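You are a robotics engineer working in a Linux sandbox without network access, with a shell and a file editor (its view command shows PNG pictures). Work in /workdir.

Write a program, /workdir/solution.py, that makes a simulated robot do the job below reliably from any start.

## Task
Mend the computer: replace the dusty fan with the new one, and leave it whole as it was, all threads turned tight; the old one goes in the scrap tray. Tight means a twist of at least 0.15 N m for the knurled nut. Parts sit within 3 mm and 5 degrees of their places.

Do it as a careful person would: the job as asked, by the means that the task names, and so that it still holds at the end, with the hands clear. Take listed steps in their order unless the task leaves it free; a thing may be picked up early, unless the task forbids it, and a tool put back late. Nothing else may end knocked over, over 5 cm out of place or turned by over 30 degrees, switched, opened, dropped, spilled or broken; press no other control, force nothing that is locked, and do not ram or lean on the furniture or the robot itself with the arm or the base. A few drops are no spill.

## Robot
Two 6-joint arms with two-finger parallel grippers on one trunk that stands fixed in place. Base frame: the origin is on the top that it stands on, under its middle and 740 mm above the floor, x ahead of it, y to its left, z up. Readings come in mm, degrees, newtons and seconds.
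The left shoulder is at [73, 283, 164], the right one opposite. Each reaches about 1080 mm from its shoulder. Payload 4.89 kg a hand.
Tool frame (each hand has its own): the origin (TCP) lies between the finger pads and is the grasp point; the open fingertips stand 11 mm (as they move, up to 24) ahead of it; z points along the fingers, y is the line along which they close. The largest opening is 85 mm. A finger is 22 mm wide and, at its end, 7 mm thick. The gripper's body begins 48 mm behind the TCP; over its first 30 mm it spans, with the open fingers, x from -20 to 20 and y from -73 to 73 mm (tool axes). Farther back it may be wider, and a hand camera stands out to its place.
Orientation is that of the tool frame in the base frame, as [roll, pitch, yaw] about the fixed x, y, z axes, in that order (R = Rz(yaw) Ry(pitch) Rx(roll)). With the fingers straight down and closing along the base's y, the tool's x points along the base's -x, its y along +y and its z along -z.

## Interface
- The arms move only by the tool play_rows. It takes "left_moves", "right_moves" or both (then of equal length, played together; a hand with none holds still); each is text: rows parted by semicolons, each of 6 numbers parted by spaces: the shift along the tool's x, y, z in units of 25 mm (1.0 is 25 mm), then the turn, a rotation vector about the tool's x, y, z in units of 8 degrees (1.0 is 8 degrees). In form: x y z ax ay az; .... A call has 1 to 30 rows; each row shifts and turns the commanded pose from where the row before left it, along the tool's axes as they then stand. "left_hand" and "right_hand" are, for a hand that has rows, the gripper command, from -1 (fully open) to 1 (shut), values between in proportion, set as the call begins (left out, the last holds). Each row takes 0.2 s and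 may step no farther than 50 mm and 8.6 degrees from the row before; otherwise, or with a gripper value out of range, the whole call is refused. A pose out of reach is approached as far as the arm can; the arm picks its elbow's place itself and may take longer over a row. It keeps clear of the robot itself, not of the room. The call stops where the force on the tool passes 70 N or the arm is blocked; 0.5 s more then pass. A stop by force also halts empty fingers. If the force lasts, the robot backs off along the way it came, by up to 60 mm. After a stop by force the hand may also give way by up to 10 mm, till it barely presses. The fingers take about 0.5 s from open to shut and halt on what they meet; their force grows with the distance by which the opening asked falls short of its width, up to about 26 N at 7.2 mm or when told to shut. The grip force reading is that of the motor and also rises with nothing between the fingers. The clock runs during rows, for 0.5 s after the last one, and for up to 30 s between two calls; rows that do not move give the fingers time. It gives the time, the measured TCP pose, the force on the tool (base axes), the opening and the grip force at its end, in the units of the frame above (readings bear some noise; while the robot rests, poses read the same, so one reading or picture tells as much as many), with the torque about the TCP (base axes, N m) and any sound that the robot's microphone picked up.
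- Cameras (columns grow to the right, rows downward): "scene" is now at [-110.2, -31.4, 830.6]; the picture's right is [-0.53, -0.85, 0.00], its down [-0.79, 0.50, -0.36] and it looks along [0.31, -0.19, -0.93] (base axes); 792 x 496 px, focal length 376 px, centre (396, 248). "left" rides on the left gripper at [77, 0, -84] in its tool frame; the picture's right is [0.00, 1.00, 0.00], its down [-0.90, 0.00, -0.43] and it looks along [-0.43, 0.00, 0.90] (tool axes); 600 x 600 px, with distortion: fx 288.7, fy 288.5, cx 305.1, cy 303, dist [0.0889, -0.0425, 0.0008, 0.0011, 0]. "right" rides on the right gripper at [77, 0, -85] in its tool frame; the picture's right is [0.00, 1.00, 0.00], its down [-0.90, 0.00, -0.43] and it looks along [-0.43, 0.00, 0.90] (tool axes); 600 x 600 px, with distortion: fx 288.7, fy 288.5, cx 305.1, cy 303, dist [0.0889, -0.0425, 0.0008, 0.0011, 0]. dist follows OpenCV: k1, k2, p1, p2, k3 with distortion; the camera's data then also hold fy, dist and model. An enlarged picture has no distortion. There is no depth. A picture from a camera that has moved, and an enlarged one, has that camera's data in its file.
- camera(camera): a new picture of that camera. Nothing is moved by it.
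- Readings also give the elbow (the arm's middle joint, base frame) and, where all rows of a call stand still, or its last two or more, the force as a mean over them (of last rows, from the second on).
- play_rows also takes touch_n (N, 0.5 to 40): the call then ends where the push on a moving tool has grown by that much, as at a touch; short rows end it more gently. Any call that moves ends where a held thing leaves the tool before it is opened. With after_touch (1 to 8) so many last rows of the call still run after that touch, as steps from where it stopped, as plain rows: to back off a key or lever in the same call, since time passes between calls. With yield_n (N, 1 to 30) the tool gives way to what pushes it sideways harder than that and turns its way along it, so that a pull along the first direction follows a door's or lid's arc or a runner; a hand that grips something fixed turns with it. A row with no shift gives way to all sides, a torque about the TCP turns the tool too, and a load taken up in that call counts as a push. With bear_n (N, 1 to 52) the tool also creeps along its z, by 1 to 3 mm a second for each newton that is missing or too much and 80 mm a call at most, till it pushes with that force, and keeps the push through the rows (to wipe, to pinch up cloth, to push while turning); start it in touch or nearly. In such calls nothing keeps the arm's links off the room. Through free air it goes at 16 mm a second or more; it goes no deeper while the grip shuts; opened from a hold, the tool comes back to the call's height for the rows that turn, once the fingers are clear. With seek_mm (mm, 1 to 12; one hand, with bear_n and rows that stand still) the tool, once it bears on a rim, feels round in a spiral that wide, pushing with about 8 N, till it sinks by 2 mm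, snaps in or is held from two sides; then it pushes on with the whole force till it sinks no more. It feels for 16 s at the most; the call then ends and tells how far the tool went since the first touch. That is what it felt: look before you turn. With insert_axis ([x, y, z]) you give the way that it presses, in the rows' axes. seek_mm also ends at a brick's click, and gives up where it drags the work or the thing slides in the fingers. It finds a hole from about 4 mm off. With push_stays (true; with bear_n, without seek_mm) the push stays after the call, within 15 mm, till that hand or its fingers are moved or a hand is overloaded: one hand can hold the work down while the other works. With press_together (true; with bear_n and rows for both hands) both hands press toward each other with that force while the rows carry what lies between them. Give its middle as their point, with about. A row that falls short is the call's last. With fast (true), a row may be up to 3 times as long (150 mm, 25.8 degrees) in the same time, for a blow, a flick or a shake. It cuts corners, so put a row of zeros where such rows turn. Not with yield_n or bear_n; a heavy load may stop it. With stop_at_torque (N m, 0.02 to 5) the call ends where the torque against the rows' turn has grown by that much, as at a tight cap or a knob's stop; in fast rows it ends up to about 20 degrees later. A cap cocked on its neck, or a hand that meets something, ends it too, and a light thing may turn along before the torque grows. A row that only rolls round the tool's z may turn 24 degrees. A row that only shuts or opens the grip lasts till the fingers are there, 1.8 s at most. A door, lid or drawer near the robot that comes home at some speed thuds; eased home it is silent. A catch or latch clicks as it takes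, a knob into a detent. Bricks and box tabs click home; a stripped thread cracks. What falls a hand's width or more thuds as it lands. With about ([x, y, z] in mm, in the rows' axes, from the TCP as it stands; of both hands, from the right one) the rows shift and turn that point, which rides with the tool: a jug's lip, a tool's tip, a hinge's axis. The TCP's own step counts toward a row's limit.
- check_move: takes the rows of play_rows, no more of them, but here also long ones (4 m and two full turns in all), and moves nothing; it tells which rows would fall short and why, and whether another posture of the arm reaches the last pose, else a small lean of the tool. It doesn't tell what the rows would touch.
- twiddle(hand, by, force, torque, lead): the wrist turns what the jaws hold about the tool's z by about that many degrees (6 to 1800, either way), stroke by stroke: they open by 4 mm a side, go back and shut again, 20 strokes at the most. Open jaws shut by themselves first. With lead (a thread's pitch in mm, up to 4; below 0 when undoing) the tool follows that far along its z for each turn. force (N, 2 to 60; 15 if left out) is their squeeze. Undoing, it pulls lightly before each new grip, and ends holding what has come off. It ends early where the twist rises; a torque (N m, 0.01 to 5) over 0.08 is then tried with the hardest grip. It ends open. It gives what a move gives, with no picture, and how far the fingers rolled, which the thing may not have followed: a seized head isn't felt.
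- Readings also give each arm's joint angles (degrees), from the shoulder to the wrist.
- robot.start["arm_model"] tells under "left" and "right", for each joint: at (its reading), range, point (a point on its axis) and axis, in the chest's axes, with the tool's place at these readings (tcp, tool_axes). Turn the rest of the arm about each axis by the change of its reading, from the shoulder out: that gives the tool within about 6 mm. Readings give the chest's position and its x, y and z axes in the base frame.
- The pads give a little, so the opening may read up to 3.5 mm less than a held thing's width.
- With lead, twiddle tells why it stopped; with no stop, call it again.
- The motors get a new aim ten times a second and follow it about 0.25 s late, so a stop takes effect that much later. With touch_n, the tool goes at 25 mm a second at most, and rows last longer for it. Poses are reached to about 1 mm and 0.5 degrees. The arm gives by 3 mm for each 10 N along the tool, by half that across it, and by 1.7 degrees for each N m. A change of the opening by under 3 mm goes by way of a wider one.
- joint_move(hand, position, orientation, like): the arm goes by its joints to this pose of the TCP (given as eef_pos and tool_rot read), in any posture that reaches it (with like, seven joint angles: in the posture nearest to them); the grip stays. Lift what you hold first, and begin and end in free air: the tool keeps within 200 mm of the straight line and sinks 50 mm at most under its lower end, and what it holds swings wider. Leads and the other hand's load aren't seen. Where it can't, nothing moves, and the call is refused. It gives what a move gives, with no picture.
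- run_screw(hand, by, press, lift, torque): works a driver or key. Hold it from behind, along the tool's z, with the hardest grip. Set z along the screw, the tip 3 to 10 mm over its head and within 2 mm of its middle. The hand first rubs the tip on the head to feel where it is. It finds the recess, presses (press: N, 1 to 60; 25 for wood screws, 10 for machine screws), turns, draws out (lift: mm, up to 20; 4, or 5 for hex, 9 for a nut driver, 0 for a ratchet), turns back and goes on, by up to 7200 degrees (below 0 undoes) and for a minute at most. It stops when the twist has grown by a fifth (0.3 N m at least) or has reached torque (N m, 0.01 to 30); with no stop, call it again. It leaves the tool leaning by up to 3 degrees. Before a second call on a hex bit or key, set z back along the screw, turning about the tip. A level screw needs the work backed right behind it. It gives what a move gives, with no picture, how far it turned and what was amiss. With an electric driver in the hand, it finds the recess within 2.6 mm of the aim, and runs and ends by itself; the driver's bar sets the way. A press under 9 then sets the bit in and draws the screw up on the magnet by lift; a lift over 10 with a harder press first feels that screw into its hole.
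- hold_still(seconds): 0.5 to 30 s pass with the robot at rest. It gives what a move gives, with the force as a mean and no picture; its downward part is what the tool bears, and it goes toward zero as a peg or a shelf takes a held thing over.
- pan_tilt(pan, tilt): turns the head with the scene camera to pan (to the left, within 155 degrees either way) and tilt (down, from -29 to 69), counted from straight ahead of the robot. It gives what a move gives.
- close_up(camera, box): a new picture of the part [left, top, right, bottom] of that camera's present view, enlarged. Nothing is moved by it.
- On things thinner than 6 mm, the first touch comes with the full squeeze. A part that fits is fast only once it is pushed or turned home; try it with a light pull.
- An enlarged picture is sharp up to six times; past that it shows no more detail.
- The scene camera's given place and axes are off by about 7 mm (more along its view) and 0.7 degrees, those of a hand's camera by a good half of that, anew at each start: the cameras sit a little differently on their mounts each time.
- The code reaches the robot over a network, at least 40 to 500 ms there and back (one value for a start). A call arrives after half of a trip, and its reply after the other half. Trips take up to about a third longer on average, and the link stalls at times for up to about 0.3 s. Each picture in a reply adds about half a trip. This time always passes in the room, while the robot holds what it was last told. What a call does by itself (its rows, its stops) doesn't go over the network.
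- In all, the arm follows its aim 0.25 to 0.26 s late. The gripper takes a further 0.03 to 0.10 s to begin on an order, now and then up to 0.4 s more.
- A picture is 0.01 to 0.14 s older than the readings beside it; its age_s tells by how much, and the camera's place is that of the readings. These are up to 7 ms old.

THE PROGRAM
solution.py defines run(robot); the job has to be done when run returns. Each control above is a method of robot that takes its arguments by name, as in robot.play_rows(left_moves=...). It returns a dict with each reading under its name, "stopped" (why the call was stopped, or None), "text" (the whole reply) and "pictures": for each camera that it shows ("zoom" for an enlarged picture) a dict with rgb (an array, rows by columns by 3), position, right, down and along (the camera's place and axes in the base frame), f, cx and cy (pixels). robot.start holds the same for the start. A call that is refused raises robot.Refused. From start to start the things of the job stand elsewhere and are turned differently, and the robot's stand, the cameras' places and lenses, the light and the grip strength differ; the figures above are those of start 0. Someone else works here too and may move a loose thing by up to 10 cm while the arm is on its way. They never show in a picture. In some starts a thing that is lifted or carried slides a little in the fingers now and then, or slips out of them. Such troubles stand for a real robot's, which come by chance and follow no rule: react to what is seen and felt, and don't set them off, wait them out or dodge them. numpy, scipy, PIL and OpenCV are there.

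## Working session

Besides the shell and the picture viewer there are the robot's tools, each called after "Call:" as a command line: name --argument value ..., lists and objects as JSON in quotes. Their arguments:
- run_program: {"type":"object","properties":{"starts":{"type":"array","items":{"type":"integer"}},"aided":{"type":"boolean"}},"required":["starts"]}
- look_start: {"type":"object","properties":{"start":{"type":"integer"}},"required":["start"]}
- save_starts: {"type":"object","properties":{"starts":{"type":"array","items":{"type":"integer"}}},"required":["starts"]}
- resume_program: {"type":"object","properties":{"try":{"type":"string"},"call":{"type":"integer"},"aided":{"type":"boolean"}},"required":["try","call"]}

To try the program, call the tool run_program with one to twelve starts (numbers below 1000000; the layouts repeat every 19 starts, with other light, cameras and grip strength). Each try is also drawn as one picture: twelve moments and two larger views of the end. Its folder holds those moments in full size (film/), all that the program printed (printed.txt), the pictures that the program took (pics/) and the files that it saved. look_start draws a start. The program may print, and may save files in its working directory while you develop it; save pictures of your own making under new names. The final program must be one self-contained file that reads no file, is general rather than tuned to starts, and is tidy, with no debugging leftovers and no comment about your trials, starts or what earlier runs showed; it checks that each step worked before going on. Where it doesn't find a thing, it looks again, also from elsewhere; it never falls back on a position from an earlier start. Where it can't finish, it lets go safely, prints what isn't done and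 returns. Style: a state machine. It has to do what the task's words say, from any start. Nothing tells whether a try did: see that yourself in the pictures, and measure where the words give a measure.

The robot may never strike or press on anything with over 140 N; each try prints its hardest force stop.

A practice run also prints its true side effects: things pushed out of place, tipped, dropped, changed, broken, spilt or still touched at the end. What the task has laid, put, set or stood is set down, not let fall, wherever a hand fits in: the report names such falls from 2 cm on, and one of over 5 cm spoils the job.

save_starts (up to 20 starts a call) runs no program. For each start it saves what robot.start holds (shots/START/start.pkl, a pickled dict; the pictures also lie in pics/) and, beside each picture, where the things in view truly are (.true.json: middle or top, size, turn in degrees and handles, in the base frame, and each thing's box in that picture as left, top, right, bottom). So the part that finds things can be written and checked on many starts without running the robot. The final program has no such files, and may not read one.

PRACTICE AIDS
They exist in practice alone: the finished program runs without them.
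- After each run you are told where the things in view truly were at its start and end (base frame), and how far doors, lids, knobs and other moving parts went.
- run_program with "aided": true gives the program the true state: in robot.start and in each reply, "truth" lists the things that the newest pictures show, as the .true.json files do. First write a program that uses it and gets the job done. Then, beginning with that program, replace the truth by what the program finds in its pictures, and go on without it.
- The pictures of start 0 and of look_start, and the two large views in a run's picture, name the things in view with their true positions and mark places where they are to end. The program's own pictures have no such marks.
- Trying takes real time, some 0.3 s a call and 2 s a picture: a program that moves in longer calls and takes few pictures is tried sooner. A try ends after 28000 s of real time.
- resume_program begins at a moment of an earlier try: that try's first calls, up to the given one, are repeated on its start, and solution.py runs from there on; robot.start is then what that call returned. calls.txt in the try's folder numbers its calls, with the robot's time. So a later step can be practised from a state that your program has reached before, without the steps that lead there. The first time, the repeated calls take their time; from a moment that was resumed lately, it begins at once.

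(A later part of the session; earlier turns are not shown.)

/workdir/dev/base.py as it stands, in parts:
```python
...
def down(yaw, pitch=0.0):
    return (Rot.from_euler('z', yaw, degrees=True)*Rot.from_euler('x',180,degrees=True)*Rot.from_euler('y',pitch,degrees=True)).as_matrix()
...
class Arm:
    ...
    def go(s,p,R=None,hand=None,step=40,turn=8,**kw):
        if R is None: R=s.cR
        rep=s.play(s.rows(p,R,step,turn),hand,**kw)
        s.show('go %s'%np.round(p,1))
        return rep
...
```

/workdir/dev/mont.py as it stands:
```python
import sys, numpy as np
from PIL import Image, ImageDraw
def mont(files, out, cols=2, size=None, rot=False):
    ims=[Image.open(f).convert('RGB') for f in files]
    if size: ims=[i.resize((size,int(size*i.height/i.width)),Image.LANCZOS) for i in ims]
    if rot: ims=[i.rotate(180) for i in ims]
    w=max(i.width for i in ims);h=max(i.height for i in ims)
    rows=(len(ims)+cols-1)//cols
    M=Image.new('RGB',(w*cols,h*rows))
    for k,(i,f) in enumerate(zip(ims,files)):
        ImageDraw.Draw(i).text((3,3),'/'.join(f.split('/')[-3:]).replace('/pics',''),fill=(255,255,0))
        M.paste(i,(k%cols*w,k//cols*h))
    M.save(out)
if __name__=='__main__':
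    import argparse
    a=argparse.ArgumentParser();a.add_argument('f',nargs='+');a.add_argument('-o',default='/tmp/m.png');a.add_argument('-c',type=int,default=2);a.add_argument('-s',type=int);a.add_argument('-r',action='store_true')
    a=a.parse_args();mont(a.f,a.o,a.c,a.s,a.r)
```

View /tmp/m1.png

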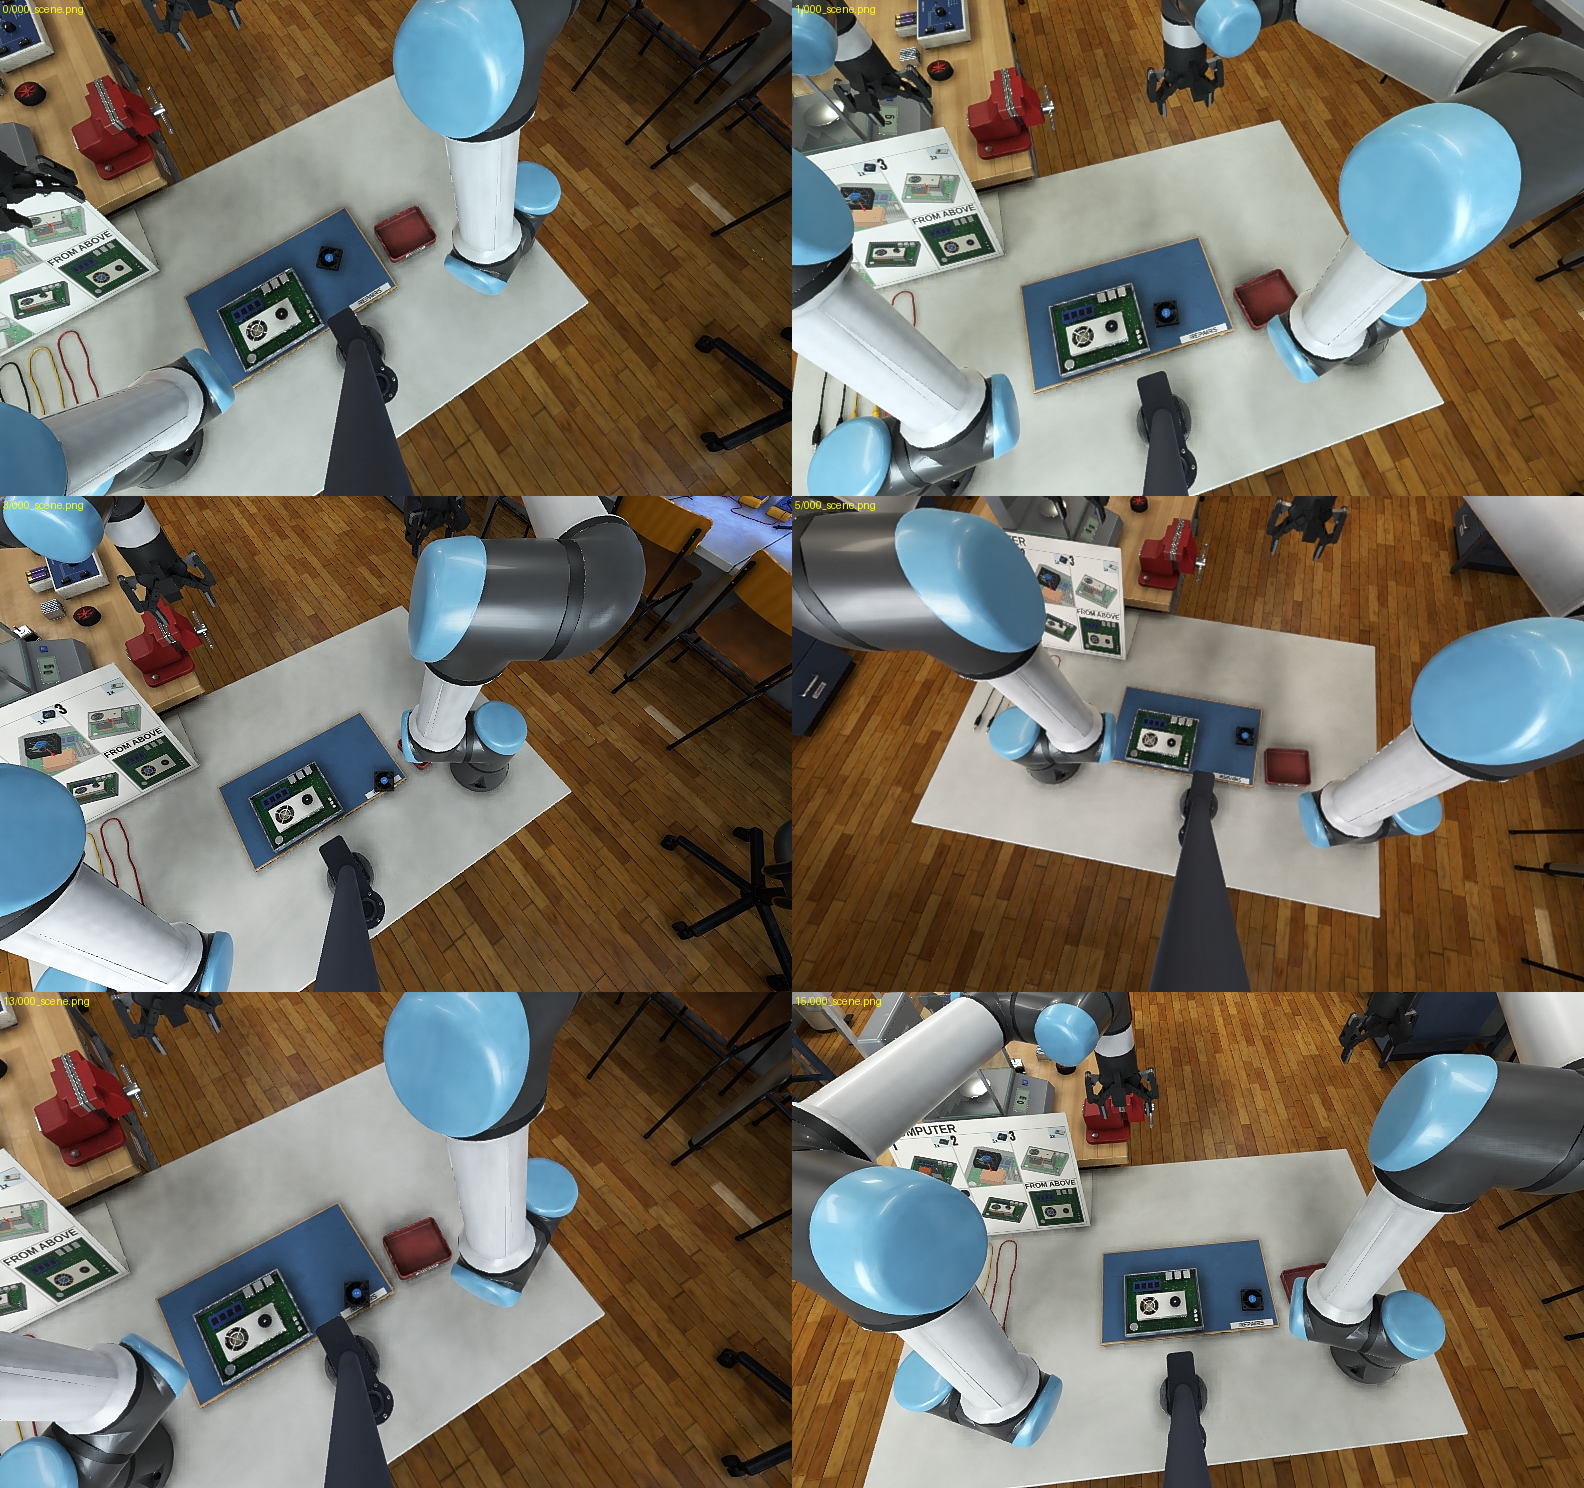

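View /tmp/m3.png

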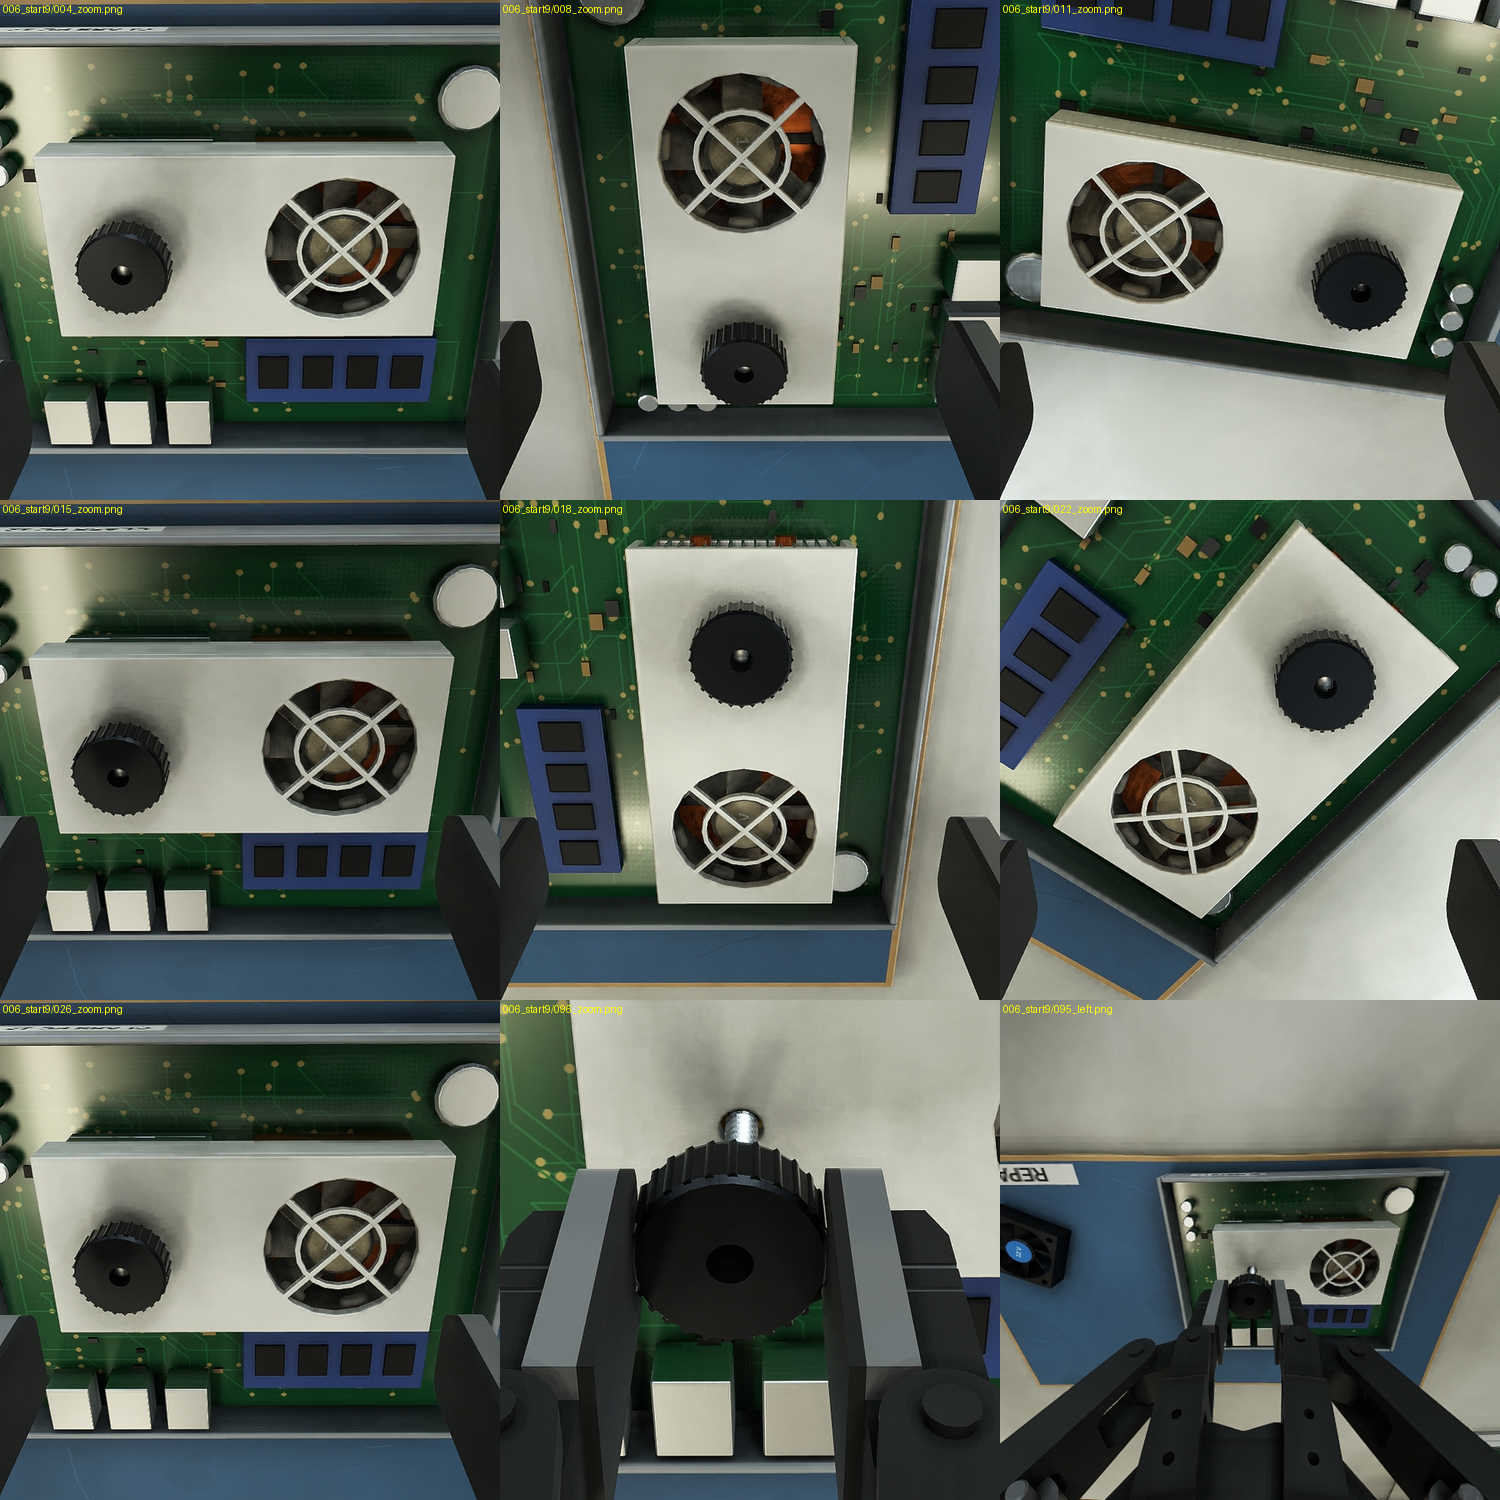

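```bash
cd /workdir && python3 dev/mont.py runs/007_start9/pics/{105,110,121,131,135,138,141,150,153,163,167,172}_zoom.png -c 4 -s 450 -o /tmp/m1.png && python3 dev/mont.py runs/007_start9/pics/{107,118,124,155}_left.png runs/008_start9/pics/{182,185,190,195,199,227}_zoom.png runs/009_start9/pics/{244,248}_zoom.png -c 4 -s 450 -o /tmp/m2.png
```

```text
(no output)
```

View /tmp/m1.png

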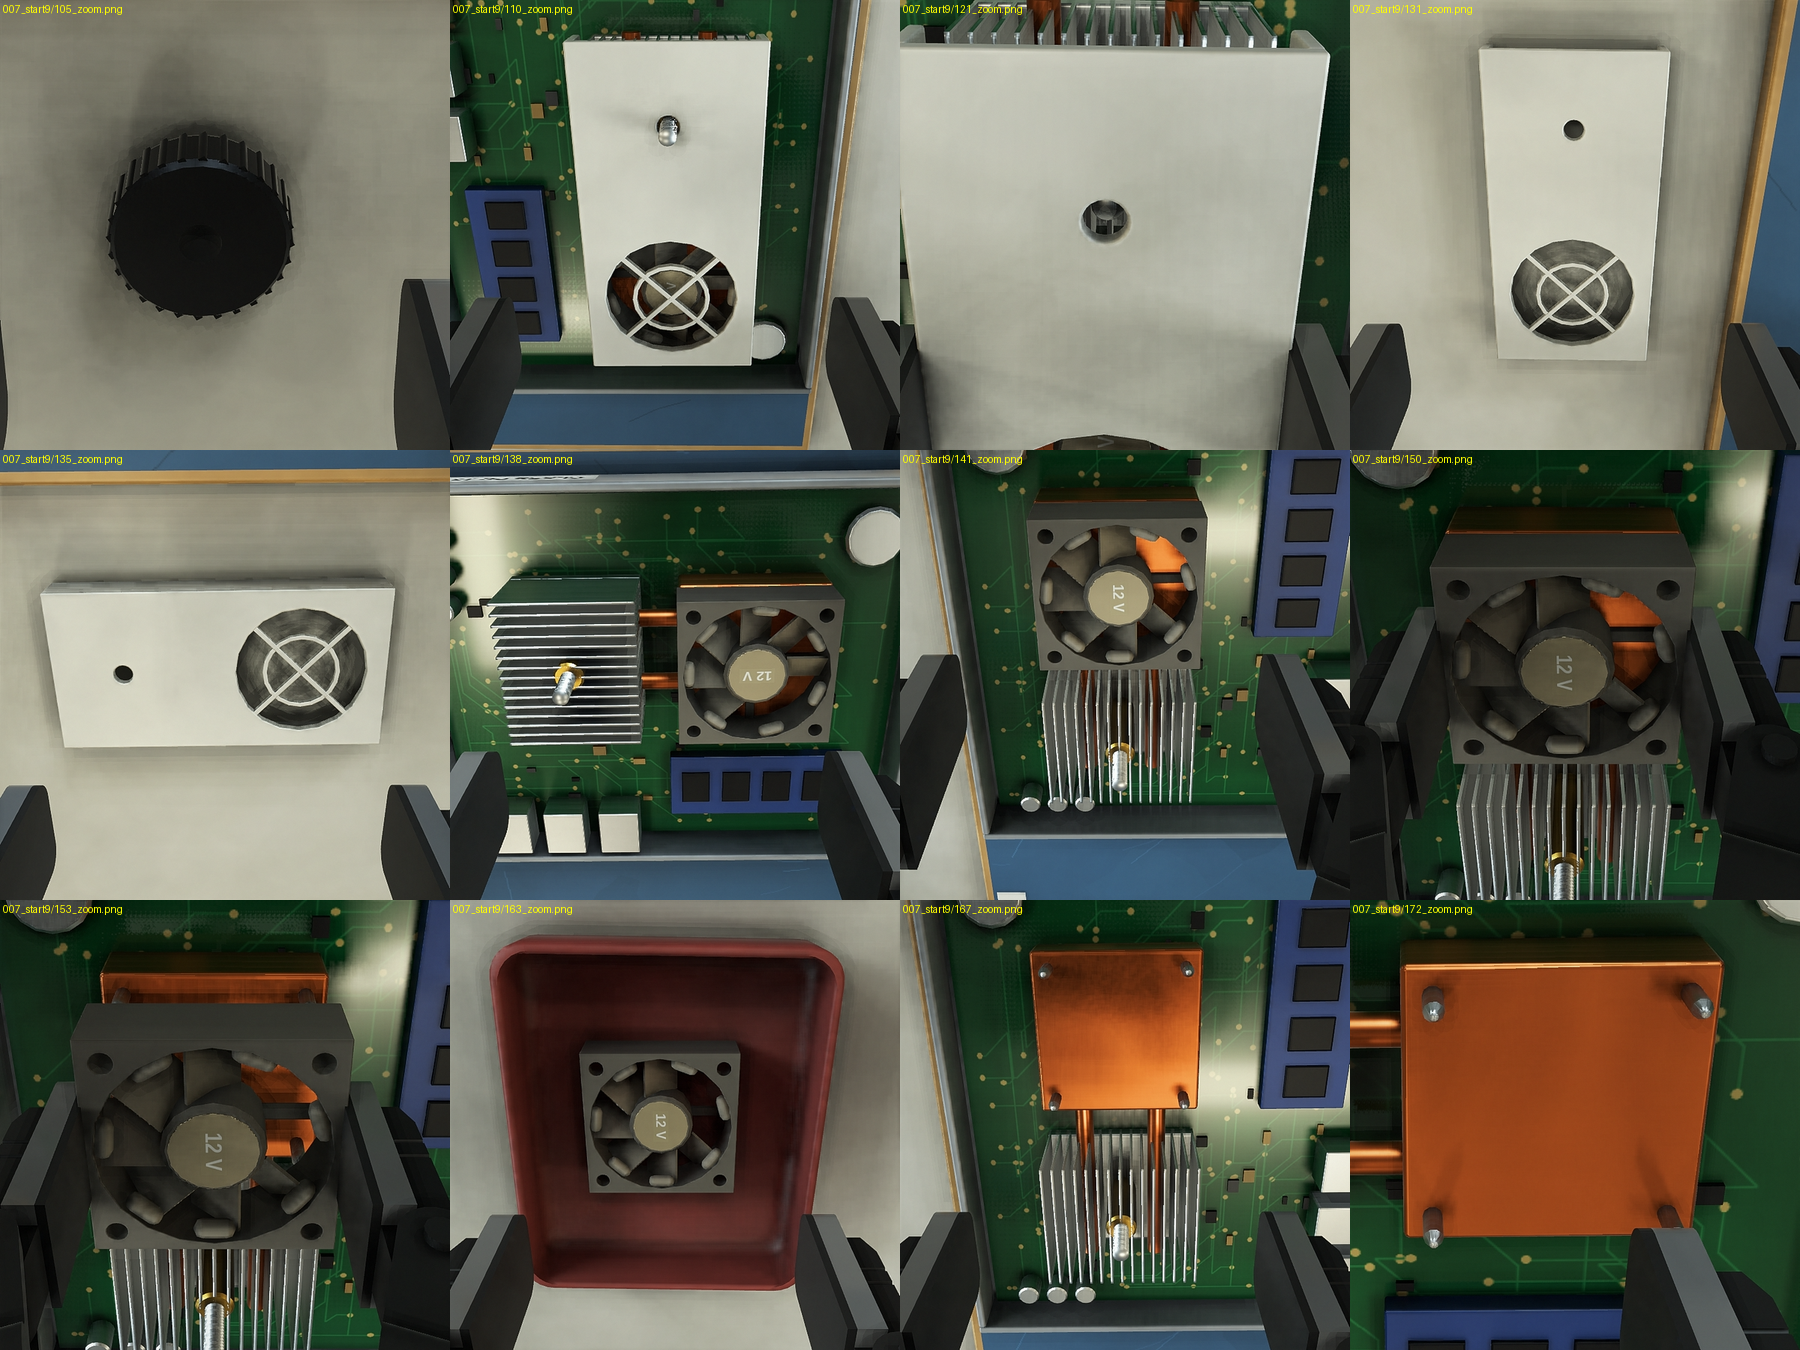

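View /tmp/m2.png

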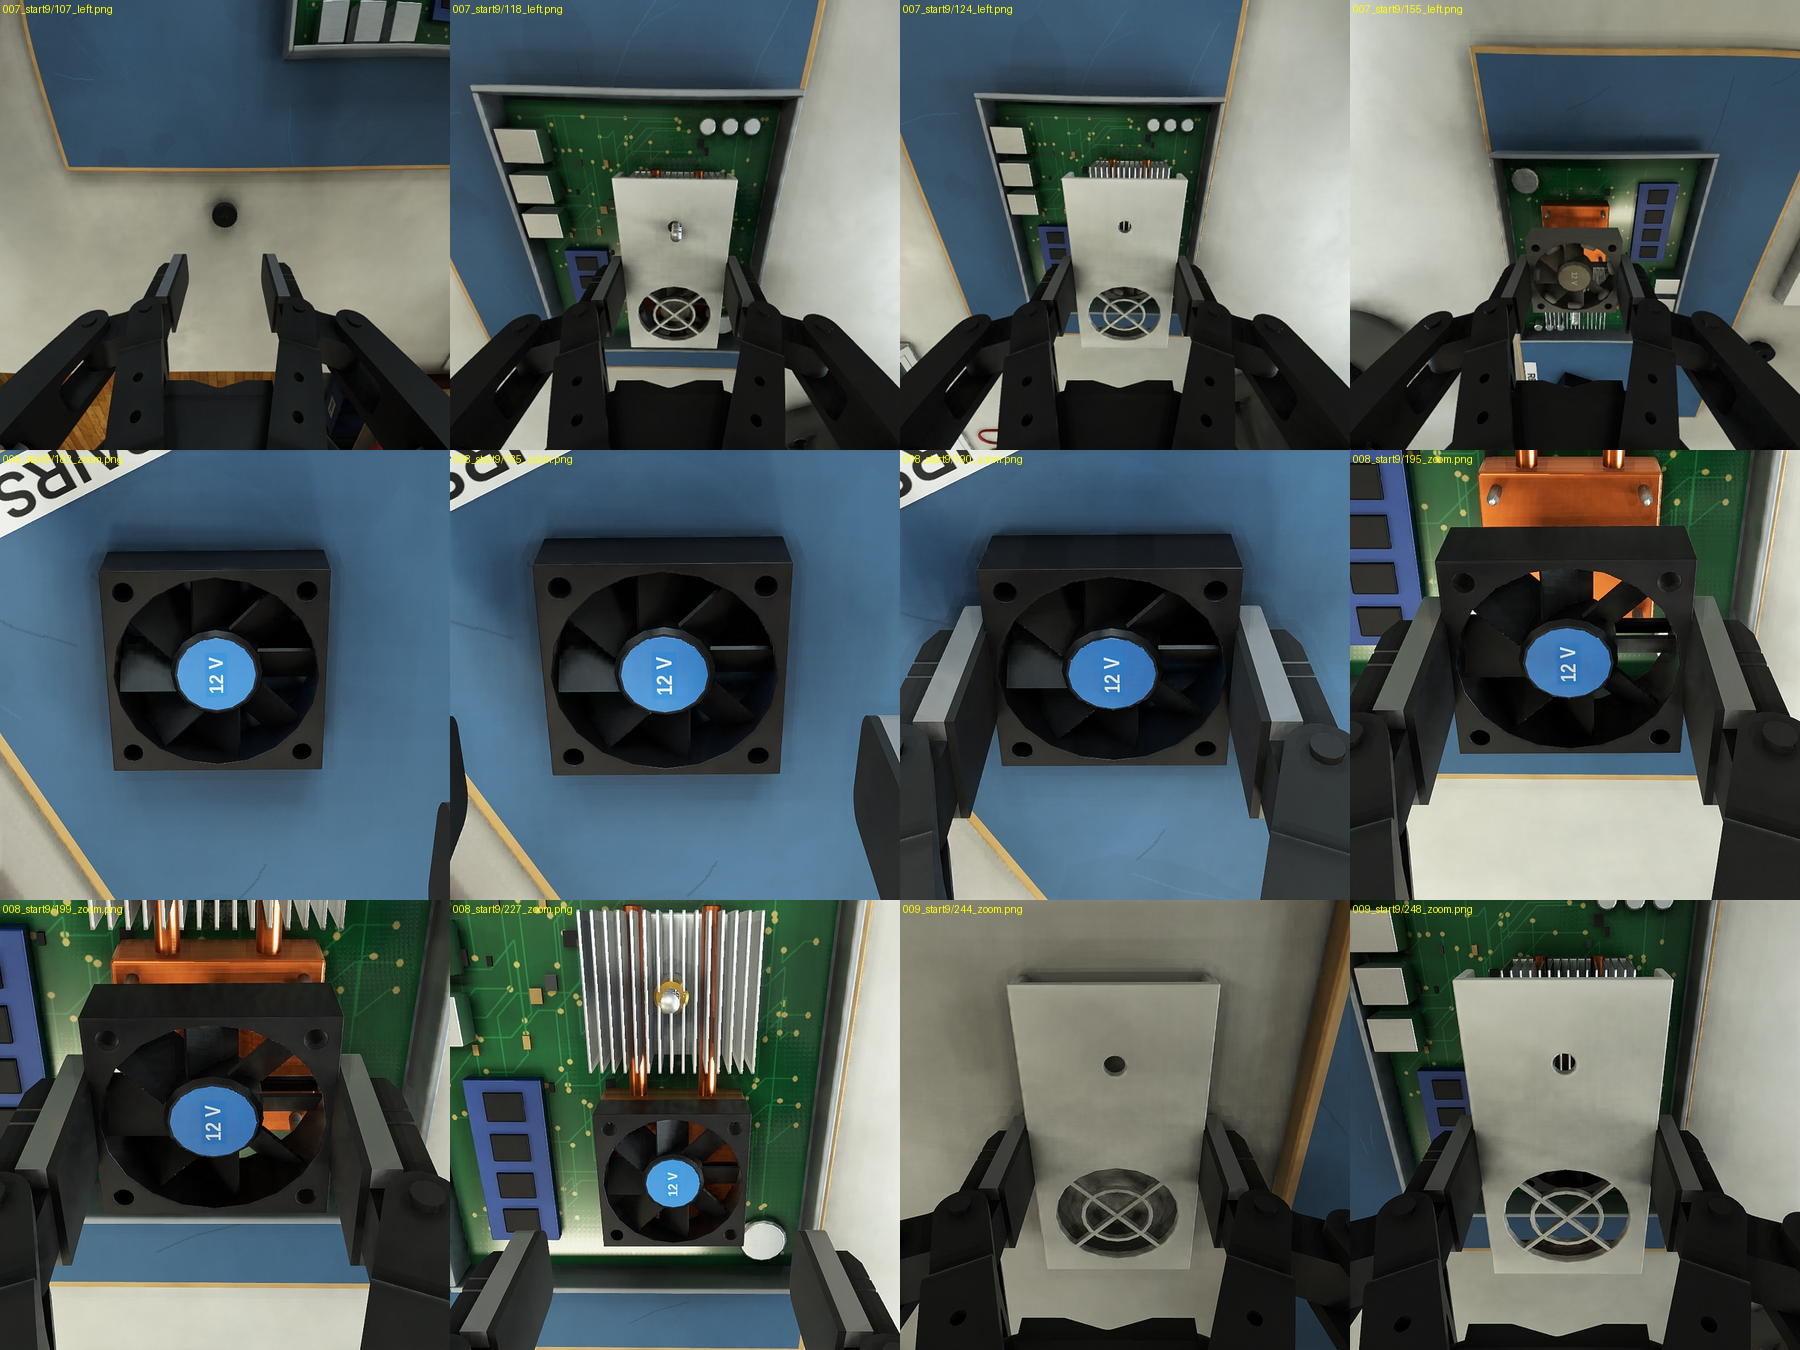

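```bash
cd /workdir && cat > dev/layouts.py <<'E'
import json,pickle,numpy as np
for s in range(19):
    T=json.load(open(f'shots/{s}/pics/000_scene.true.json'))['things']
    g=lambda n:[t for t in T if t['name']==n and 'centre' in t]
    st=pickle.load(open(f'shots/{s}/start.pkl','rb'))
    o=[]
    for n in ('air duct','dusty fan','fan','scrap tray'):
        t=g(n); o.append('%s %s %s'%(n[:3],[int(v) for v in t[0]['centre']],int(t[0]['yaw'])) if t else n[:3]+' -')
    print(s,*o,'L',np.round(st['left_eef_pos']).astype(int),np.round(st['left_tool_rot']).astype(int),'R',np.round(st['right_eef_pos']).astype(int),np.round(st['right_tool_rot']).astype(int),np.round(st['right_joint angles']).astype(int))
print(st.keys()); print(st['arm_model']); print(st['text'])
E
python3 dev/layouts.py
```

```text
0 air [146, 132, 46] -90 dus [146, 160, 43] -90 fan [217, -42, 18] -42 scr - L [459 323 258] [-180    0  180] R [558 -63 359] [-180    0  180] [23 14  0 72 86 90 23]
1 air [196, 82, 46] -90 dus [196, 110, 43] -90 fan [204, -62, 18] -9 scr [171, -279, 13] -83 L [682 336 254] [180   0 180] R [ 521 -207  266] [-180    0  180] [ 10   1   0 101 102  90  10]
2 air [196, 132, 46] -90 dus [196, 160, 43] -90 fan [158, -90, 18] 132 scr - L [657 403 294] [-180    0 -180] R [ 541 -148  309] [180   0 180] [15  6  0 89 95 90 16]
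3 air [196, 32, 46] -90 dus [196, 60, 43] -90 fan [151, -183, 18] 59 scr - L [561  11 346] [-180    0 -180] R [ 491 -541  319] [-180    0  180] [-33  -9   0 102  94  90 -33]
4 air [196, 132, 46] -90 dus [196, 160, 43] -90 fan [267, -96, 18] -133 scr - L [558 425 313] [-180    0 -180] R [ 548 -118  345] [-180    0  180] [18  9  0 80 90 90 18]
5 air [146, 132, 46] -90 dus [146, 160, 43] -90 fan [219, -97, 18] 5 scr - L [568 386 329] [180   0 180] R [ 550 -110  328] [ 180    0 -180] [19 10  0 82 92 90 19]
6 air [196, 82, 46] -90 dus [196, 110, 43] -90 fan [171, -65, 18] 149 scr - L [514 224 346] [-180    0  180] R [ 574 -252  291] [ 180    0 -180] [ 4  5  0 93 98 90  4]
7 air [196, 132, 46] -90 dus [196, 160, 43] -90 fan [240, -27, 18] -9 scr - L [599 472 336] [-180    0  180] R [ 544 -139  341] [-180    0  180] [16  7  0 84 90 90 16]
8 air [196, 132, 46] -90 dus [196, 160, 43] -90 fan [244, -111, 18] 135 scr - L [652 414 311] [-180    0 -180] R [468 -83 352] [ 180    0 -180] [25  3  0 87 89 90 25]
9 air [246, 132, 46] -90 dus [246, 160, 43] -90 fan [246, -76, 18] 154 scr [266, -231, 13] -90 L [560 324 342] [ 180    0 -180] R [ 584 -158  313] [180   0 180] [13 11  0 83 94 90 13]
10 air [196, 132, 46] -90 dus [196, 160, 43] -90 fan [273, -14, 18] -41 scr - L [466 312 255] [180   0 180] R [556 -77 287] [180   0 180] [22 13  0 84 97 90 22]
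11 air [196, 132, 46] -90 dus [196, 160, 43] -90 fan [278, -78, 18] -85 scr - L [554 303 349] [-180    0 -180] R [605 -93 266] [-180    0  180] [19 18  0 80 99 90 19]
12 air [196, 132, 46] -90 dus [196, 160, 43] -90 fan [149, -105, 18] -129 scr - L [598 362 301] [-180    0 -180] R [ 535 -167  320] [180   0 180] [14  4  0 90 94 90 14]
13 air [146, 132, 46] -90 dus [146, 160, 43] -90 fan [113, -72, 18] 62 scr - L [600 540 337] [-180    0 -180] R [560 -34 315] [ 180    0 -180] [25 17  0 75 92 90 25]
14 air [196, 132, 46] -90 dus [196, 160, 43] -90 fan [137, -23, 18] -135 scr - L [626 471 342] [-180    0 -180] R [553 -93 272] [180   0 180] [ 20  12   0  87 100  90  20]
15 air [196, 32, 46] -90 dus [196, 60, 43] -90 fan [198, -185, 18] -5 scr - L [557  68 300] [-180    0 -180] R [ 632 -481  340] [-180    0  180] [-20   9   0  81  90  90 -20]
16 air [196, 132, 46] -90 dus [196, 160, 43] -90 fan [156, -7, 18] 144 scr - L [536 344 349] [ 180    0 -180] R [559 -42 332] [180   0 180] [25 16  0 73 90 90 25]
17 air [196, 32, 46] -90 dus [196, 60, 43] -90 fan [70, -147, 8] 64 scr [165, -330, 13] -87 L [560  41 324] [ 180    0 -180] R [ 438 -350  356] [-180    0 -180] [-10 -18   0 104  86  90 -10]
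18 air [196, 132, 46] -90 dus [196, 160, 43] -90 fan [175, -98, 18] -97 scr - L [544 351 299] [180   0 180] R [ 544 -136  335] [180   0 180] [17  7  0 84 91 90 17]
dict_keys(['stopped', 'text', 'clock', 'left_eef_pos', 'left_tool_rot', 'left_ft_force', 'left_ft_torque', 'left_finger_gap', 'left_grip_force', 'left_joint angles', 'left_elbow', 'right_eef_pos', 'right_tool_rot', 'right_ft_force', 'right_ft_torque', 'right_finger_gap', 'right_grip_force', 'right_joint angles', 'right_elbow', 'chest position', 'chest axes', 'head pan, tilt', 'pictures', 'arm_model'])
{'left': {'at': [-7.79, -2.6, 0.0, 99.56, 96.96, 90.0, -7.79], 'range': [[-170.0, 170.0], [-95.0, 112.0], [0.0, 0.0], [2.0, 164.0], [-66.0, 273.0], [-170.0, 170.0], [-175.0, 175.0]], 'point': [[60.0, 420.0, 0.0], [78.7, 283.3, 0.0], [78.7, 283.3, 0.0], [41.8, 410.5, 424.6], [427.4, 463.2, 377.1], [444.6, 337.4, 377.1], [543.7, 350.9, 277.1]], 'axis': [[0.0, 0.0, -1.0], [-0.1355, 0.9908, 0.0], [0.0, 0.0, 0.0], [-0.1355, 0.9908, 0.0], [0.1355, -0.9908, 0.0], [0.9908, 0.1355, 0.0001], [-0.0002, 0.0, 1.0]], 'slides': [False, False, False, False, False, False, False], 'tcp': [543.7, 350.9, 135.1], 'tool_axes': [[-1.0, 0.0, -0.0002], [0.0, 1.0, 0.0], [0.0002, 0.0, -1.0]]}, 'right': {'at': [16.57, 7.19, 0.0, 84.03, 91.22, 90.0, 16.57], 'range': [[-170.0, 170.0], [-95.0, 112.0], [0.0, 0.0], [2.0, 164.0], [-66.0, 273.0], [-170.0, 170.0], [-175.0, 175.0]], 'point': [[60.0, -420.0, 0.0], [20.6, -287.7, 0.0], [20.6, -287.7, 0.0], [109.0, -398.1, 421.7], [484.6, -286.4, 413.3], [448.4, -164.6, 413.3], [544.3, -136.1, 313.3]], 'axis': [[0.0, 0.0, 1.0], [-0.2852, 0.9585, 0.0], [0.0, 0.0, 0.0], [-0.2852, 0.9585, 0.0], [0.2852, -0.9585, 0.0], [-0.9585, -0.2852, 0.0], [0.0, 0.0001, -1.0]], 'slides': [False, False, False, False, False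, False, False], 'tcp': [544.3, -136.1, 171.3], 'tool_axes': [[-1.0, 0.0001, 0.0], [0.0001, 1.0, 0.0001], [0.0, 0.0001, -1.0]]}}
clock: 0.0
left_eef_pos: [543.7, 350.8, 299.2]
left_tool_rot: [180.0, 0.0, 180.0]
left_ft_force: [0.5, 0.7, -0.8]
left_ft_torque: [0.0, -0.01, 0.03]
left_finger_gap: 85.3
left_grip_force: 0.2
left_joint angles: [-7.8, -2.6, 0.0, 99.6, 97.0, 90.0, -7.8]
left_elbow: [42.0, 410.8, 592.6]
right_eef_pos: [544.4, -136.0, 335.4]
right_tool_rot: [180.0, 0.0, 180.0]
right_ft_force: [-0.9, 0.3, -0.6]
right_ft_torque: [0.02, 0.01, 0.0]
right_finger_gap: 85.2
right_grip_force: 0.0
right_joint angles: [16.6, 7.2, 0.0, 84.0, 91.2, 90.0, 16.6]
right_elbow: [109.8, -399.5, 585.1]
chest position: [0.0, -0.0, 164.0]
chest axes: [[1.0, 0.0, 0.0], [0.0, 1.0, 0.0], [0.0, 0.0, 1.0]]
head pan, tilt: [-10.1, 59.7]
```

```bash
cd /workdir && cat runs/002_start9/printed.txt | cut -c1-260 | head -40; cat runs/004_start9/printed.txt | cut -c1-260 | head -40; cat runs/006_start9/pics/004_zoom.json; echo; cat runs/006_start9/pics/095_left.json; echo; head -30 runs/006_start9/calls.txt | cut -c1-200; ls runs/006_start9
```

```text
['Refused', 'start']
left go [330 330 380] -> [332.9 330.8 379.1] [-179.9, 0.2, 180.0] F [-0.1, -0.3, -0.4] gap 84.9 j [-9.8, -32.3, 0.0, 107.9, 75.8, 89.9, -9.8]
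clock: 1.8
left_eef_pos: [332.9, 330.8, 379.1]
left_tool_rot: [-179.9, 0.2, 180.0]
left_ft_force: [-0.1, -0.3, -0.4]
left_ft_torque: [0.0, 0.02, 0.02]
left_finger_gap: 84.9
left_grip_force: 0.0
left_joint angles: [-9.8, -32.3, 0.0, 107.9, 75.8, 89.9, -9.8]
left_elbow: [-162.7, 375.7, 521.8]
right_eef_pos: [584.5, -157.6, 313.0]
right_tool_rot: [180.0, 0.0, 180.0]
right_ft_force: [0.2, 0.4, -0.3]
right_ft_torque: [-0.02, 0.01, 0.06]
right_finger_gap: 85.1
right_grip_force: 0.1
right_joint angles: [13.4, 10.8, 0.0, 83.0, 93.8, 89.9, 13.4]
right_elbow: [136.7, -393.8, 582.4]
left joints allow a turn about the tool's z of: [160.0, -180.0]
chest position: [0.2, 0.0, 163.9]
chest axes: [[1.0, 0.0001, 0.0], [-0.0001, 1.0, 0.0], [0.0, 0.0, 1.0]]
head pan, tilt: [5.1, 66.8]
dict_keys(['stopped', 'text', 'clock', 'left_eef_pos', 'left_tool_rot', 'left_ft_force', 'left_ft_torque', 'left_finger_gap', 'left_grip_force', 'left_joint angles', 'left_elbow', 'right_eef_pos', 'right_tool_rot', 'right_ft_force', 'right_ft_torque', 'right_f
left go [350 500 380] -> [348.8 500.4 380.6] [-180.0, 9.7, 180.0] F [-0.4, -0.4, 0.2] gap 84.9 j [-48.9, -36.7, 0.0, 111.4, 81.2, 82.7, -48.5]
left go [300 300 380] -> [297.5 297.2 381.5] [179.4, 0.1, 180.0] F [0.4, 0.4, 0.2] gap 84.9 j [-2.2, -34.9, 0.0, 108.5, 73.6, 90.6, -2.2]
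left go [200 130 200] -> [220.  165.1 237. ] [179.2, -0.2, -35.5] F [0.6, 0.6, -0.8] gap 84.9 j [30.7, -31.5, 0.0, 128.5, 97.1, 89.2, 175.2]
left go [110 130 150] -> [219.8 165.2 235.8] [179.1, -0.2, -35.6] F [0.2, 0.2, 0.7] gap 84.9 j [30.6, -31.5, 0.0, 128.6, 97.3, 89.1, 175.1]
taken
2.04 times; it has an f, cx and cy of its own {'position': array([283.6, 120.3, 321.5]), 'right': array([-0.5816, -0.8133,  0.017 ]), 'down': array([-0.7312,  0.5319,  0.4272]), 'along': array([-0.3564,  0.2361, -0.904 ]), 'f': 590.3, 'cx': 310.3, 'cy': 500.9,
go [350 200 340] t 2.1 [348.9 201.2 338.2] [180.0, 0.1, -180.0] F [1.1, 1.5, -0.7] T [-0.02, 0.01, -0.02] gap 84.9 0.0
go [340   0  70] t 4.5 [340.   -0.9  71.6] [179.8, 0.0, 179.9] F [-0.4, -0.6, -0.3] T [0.0, 0.01, 0.01] gap 84.9 0.1
go [340   0  42] t 5.8 [340.5   0.4  43.5] [-179.7, -0.2, 180.0] F [-0.1, 0.3, 0.6] T [0.0, 0.03, 0.02] gap 0.1 34.9
STOP stopped in row 11 (left hand): the force on the tool changed by as much as was asked; the commanded pose now lies on the row's line, as far along as the tool got
go [340   0  15] t 8.5 [ 3.398e+02 -2.000e-01  3.390e+01] [-179.8, -0.2, 180.0] F [-0.6, 0.3, 0.9] T [0.0, 0.02, 0.02] gap 0.1 35.7
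     > stopped in row 11 (left hand): the force on the tool changed by as much as was asked; the commanded pose now lies on the row's line, as far along as the tool got
go [340   0  42] t 9.2 [339.6   0.9  41.2] [-179.7, -0.2, 180.0] F [0.3, -0.2, -0.5] T [0.0, 0.02, -0.02] gap 0.1 35.3
go [340   0  42] t 10.0 [ 3.394e+02 -3.000e-01  4.240e+01] [179.7, 0.3, 180.0] F [0.2, 0.2, 0.7] T [-0.03, 0.01, -0.04] gap 24.8 0.1
STOP stopped in row 10 (left hand): the force on the tool changed by as much as was asked; the commanded pose now lies on the row's line, as far along as the tool got
go [340   0  15] t 12.5 [340.1   0.7  33.8] [179.7, 0.3, 180.0] F [0.3, 0.1, 0.3] T [-0.01, 0.01, -0.01] gap 24.8 0.1
     > stopped in row 10 (left hand): the force on the tool changed by as much as was asked; the commanded pose now lies on the row's line, as far along as the tool got
go [340   0  42] t 13.4 [340.   -0.7  42.4] [179.7, 0.3, 180.0] F [0.9, 0.5, 0.4] T [-0.02, -0.03, 0.02] gap 24.8 0.1
go [340   0  42] t 14.7 [339.7  -0.6  43.5] [-179.8, -0.2, -180.0] F [0.2, 0.0, -1.2] T [-0.03, -0.02, 0.01] gap 50.1 0.1
STOP stopped in row 15 (left hand): the force on the tool changed by as much as was asked; the commanded pose now lies on the row's line, as far along as the tool got
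go [340   0  15] t 18.2 [ 3.391e+02 -1.000e-01  3.090e+01] [-179.8, -0.2, -180.0] F [-0.1, 0.2, 0.2] T [0.0, -0.01, 0.0] gap 50.1 0.1
     > stopped in row 15 (left hand): the force on the tool changed by as much as was asked; the commanded pose now lies on the row's line, as far along as the tool got
go [340   0  42] t 18.9 [3.407e+02 2.000e-01 4.280e+01] [-179.8, -0.2, -180.0] F [-0.5, 0.5, 0.8] T [-0.02, -0.01, 0.02] gap 50.1 0.1
go [340   0  42] t 20.2 [340.7  -1.   43.8] [179.8, 0.1, -180.0] F [0.0, -2.1, 2.3] T [0.08, -0.01, 0.03] gap 57.0 0.0
STOP stopped in row 3 (left hand): the force on the tool changed by as much as was asked; the commanded pose now lies on the row's line, as far along as the tool got
go [340   0  15] t 21.5 [340.7  -1.1  43.3] [-180.0, 0.1, 180.0] F [-0.3, -2.0, 0.1] T [-0.04, 0.01, 0.05] gap 57.0 0.0
     > stopped in row 3 (left hand): the force on the tool changed by as much as was asked; the commanded pose now lies on the row's line, as far along as the tool got
go [340   0  42] t 22.2 [340.9   0.7  43.2] [179.9, 0.1, 180.0] F [0.3, -3.7, 2.6] T [0.13, 0.01, -0.02] gap 57.0 0.0
go [340   0  42] t 23.0 [341.1   1.1  42.8] [179.9, 0.1, 180.0] F [0.7, -2.3, 0.5] T [-0.01, 0.0, -0.02] gap 70.6 0.1
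STOP stopped in row 3 (left hand): the force on the tool changed by as much as was asked; the commanded pose now lies on the row's line, as far along as the tool got
go [340   0  15] t 24.2 [3.397e+02 1.000e-01 4.240e+01] [179.9, 0.1, 180.0] F [0.1, -2.0, 0.7] T [0.02, 0.03, 0.03] gap 70.6 0.0
     > stopped in row 3 (left hand): the force on the tool changed by as much as was asked; the commanded pose now lies on the row's line, as far along as the tool got
go [340   0  42] t 24.9 [3.398e+02 1.000e-01 4.250e+01] [179.9, 0.1, 180.0] F [-0.7, -1.8, 1.1] T [0.02, -0.01, 0.05] gap 70.6 0.0
go [340   0  42] t 25.7 [ 3.409e+02 -2.000e-01  4.290e+01] [179.8, 0.1, -179.9] F [-1.1, -1.7, 1.5] T [0.05, 0.0, 0.06] gap 85.7 0.2
STOP stopped in row 3 (left hand): the force on the tool changed by as much as was asked; the commanded pose now lies on the row's line, as far along as the tool got
go [340   0  15] t 27.0 [341.2   1.3  42.8] [179.7, 0.1, -179.9] F [0.0, -1.0, 2.0] T [0.06, 0.06, 0.05] gap 85.7 0.6
     > stopped in row 3 (left hand): the force on the tool changed by as much as was asked; the commanded pose now lies on the row's line, as far along as the tool got
go [340   0  42] t 27.8 [339.3  -0.9  42.8] [179.7, 0.1, 180.0] F [1.4, -0.3, 2.7] T [0.13, 0.02, -0.08] gap 85.9 1.4
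go [340   0 130] t 28.9 [339.3   0.6 130.8] [179.9, -0.1, 179.9] F [0.4, -0.8, 0.7] T [0.01, 0.02, 0.02] gap 45.1 0.0
go [246 100 130] t 30.3 [246.6 102.9 128.2] [-179.9, 0.0, 179.9] F [0.4, 0.9, 0.4] T [0.0, 0.01, -0.03] gap 45.1 0.1
fine(4) [246. 100. 100.] t 36.3 [245.3 100.1 100.8] [179.9, -0.2, 179.9] F [0.2, -0.3, 0.0] T [0.0, 0.02, 0.0] gap 45.1 0.1
fine(4) [246. 100.  79.] t 42.2 [245.3  99.7  79.2] [179.3, 0.3, 179.9] F [-0.5, -0.6, -0.2] T [-0.04, -0.03, -0.02] gap 45.1 0.1
grip 1.00 t 43.9 [245.  101.3  79.1] [179.3, 0.2, 180.0] F [-1.7, 5.7, 0.0] T [0.13, 0.0, -0.03] gap 25.1 44.0
twiddle {'by': -360, 'force': 20, 'lead': -0.8} t 78.0 [245.5 101.5  79.3] [179.1, 0.1, 179.8] F [0.2, -0.6, 0.3] T [-0.03, -0.02, 0.01] gap 37.7 0.2
     > fingers rolled: -360.0
     > strokes: 4
{"position": [169.2, 133.5, 215.2], "right": [0.0003, 1.0, -0.0015], "down": [0.9032, 0.0003, 0.4292], "along": [0.4292, -0.0016, -0.9032], "f": 772.1, "cx": 313.4, "cy": 298.9, "age_s": 0.038}
{"position": [168.8, 99.7, 189.2], "right": [0.007, 0.9999, -0.0116], "down": [0.8992, -0.0013, 0.4374], "along": [0.4373, -0.0135, -0.8992], "f": 288.7, "cx": 305.1, "cy": 303.0, "fy": 288.5, "dist": [0.0889, -0.0425, 0.0008, 0.0011, 0], "model": "radial", "age_s": 0.023}
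1 2.1 s play_rows
2 4.1 s play_rows
3 4.9 s play_rows
4 4.9 s close_up
5 7.9 s play_rows
6 8.7 s play_rows
7 8.8 s close_up
8 11.3 s play_rows
9 12.1 s play_rows
10 12.2 s close_up
11 17.2 s play_rows
12 17.9 s play_rows
13 18.2 s close_up
14 21.2 s play_rows
15 21.9 s play_rows
16 22.0 s close_up
17 23.8 s play_rows
18 24.6 s play_rows
19 24.7 s close_up
20 28.7 s play_rows
21 29.4 s play_rows
22 29.5 s close_up
23 30.5 s play_rows
24 31.3 s play_rows
25 32.1 s play_rows
26 34.5 s play_rows
27 35.5 s play_rows
28 36.2 s play_rows
29 37.4 s play_rows
30 40.5 s play_rows
calls.txt
film
film.png
pics
printed.txt
solution.py
```

```bash
cd /workdir && cat dev/base.py > solution.py && cat >> solution.py <<'E'
def chk(robot,L,pts):
    cp,cR=L.cp.copy(),L.cR.copy()
    rows=[]
    for p,R in pts: rows+=L.rows(p,R,2000,170)
    L.cp,L.cR=cp,cR
    rep=robot.check_move(**{L.side+'_moves':'; '.join(' '.join('%.5f'%v for v in r) for r in rows)})
    return rep
def run(robot):
    L=Arm(robot,'left'); R=Arm(robot,'right')
    R.go([560,-60,420]); print(R.last['right_joint angles'])
    L.go([300,100,200]); print(L.last['left_joint angles'])
    rep=chk(robot,L,[([165,-330,100],down(180)),([165,-330,28],down(180))]); print(rep.keys()); print(rep['text'])
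    for (x,y) in [(165,-330),(134,-300),(134,-221),(185,-310),(70,-147),(113,-72),(137,-23),(156,-7),(151,-183),(146,160),(146,100),(100,-100),(100,0),(60,-250)]:
        o=[]
        for yaw in range(0,300,30):
            t=chk(robot,L,[([250,y,100],down(180+(yaw-180)/2)),([250,y,100],down(yaw)),([x,y,100],down(yaw)),([x,y,28],down(yaw))])['text']
            o.append((yaw,t[:230]))
        print((x,y))
        for k in o: print('   ',k)
    robot.camera(camera='scene')
E
```

```text
(no output)
```

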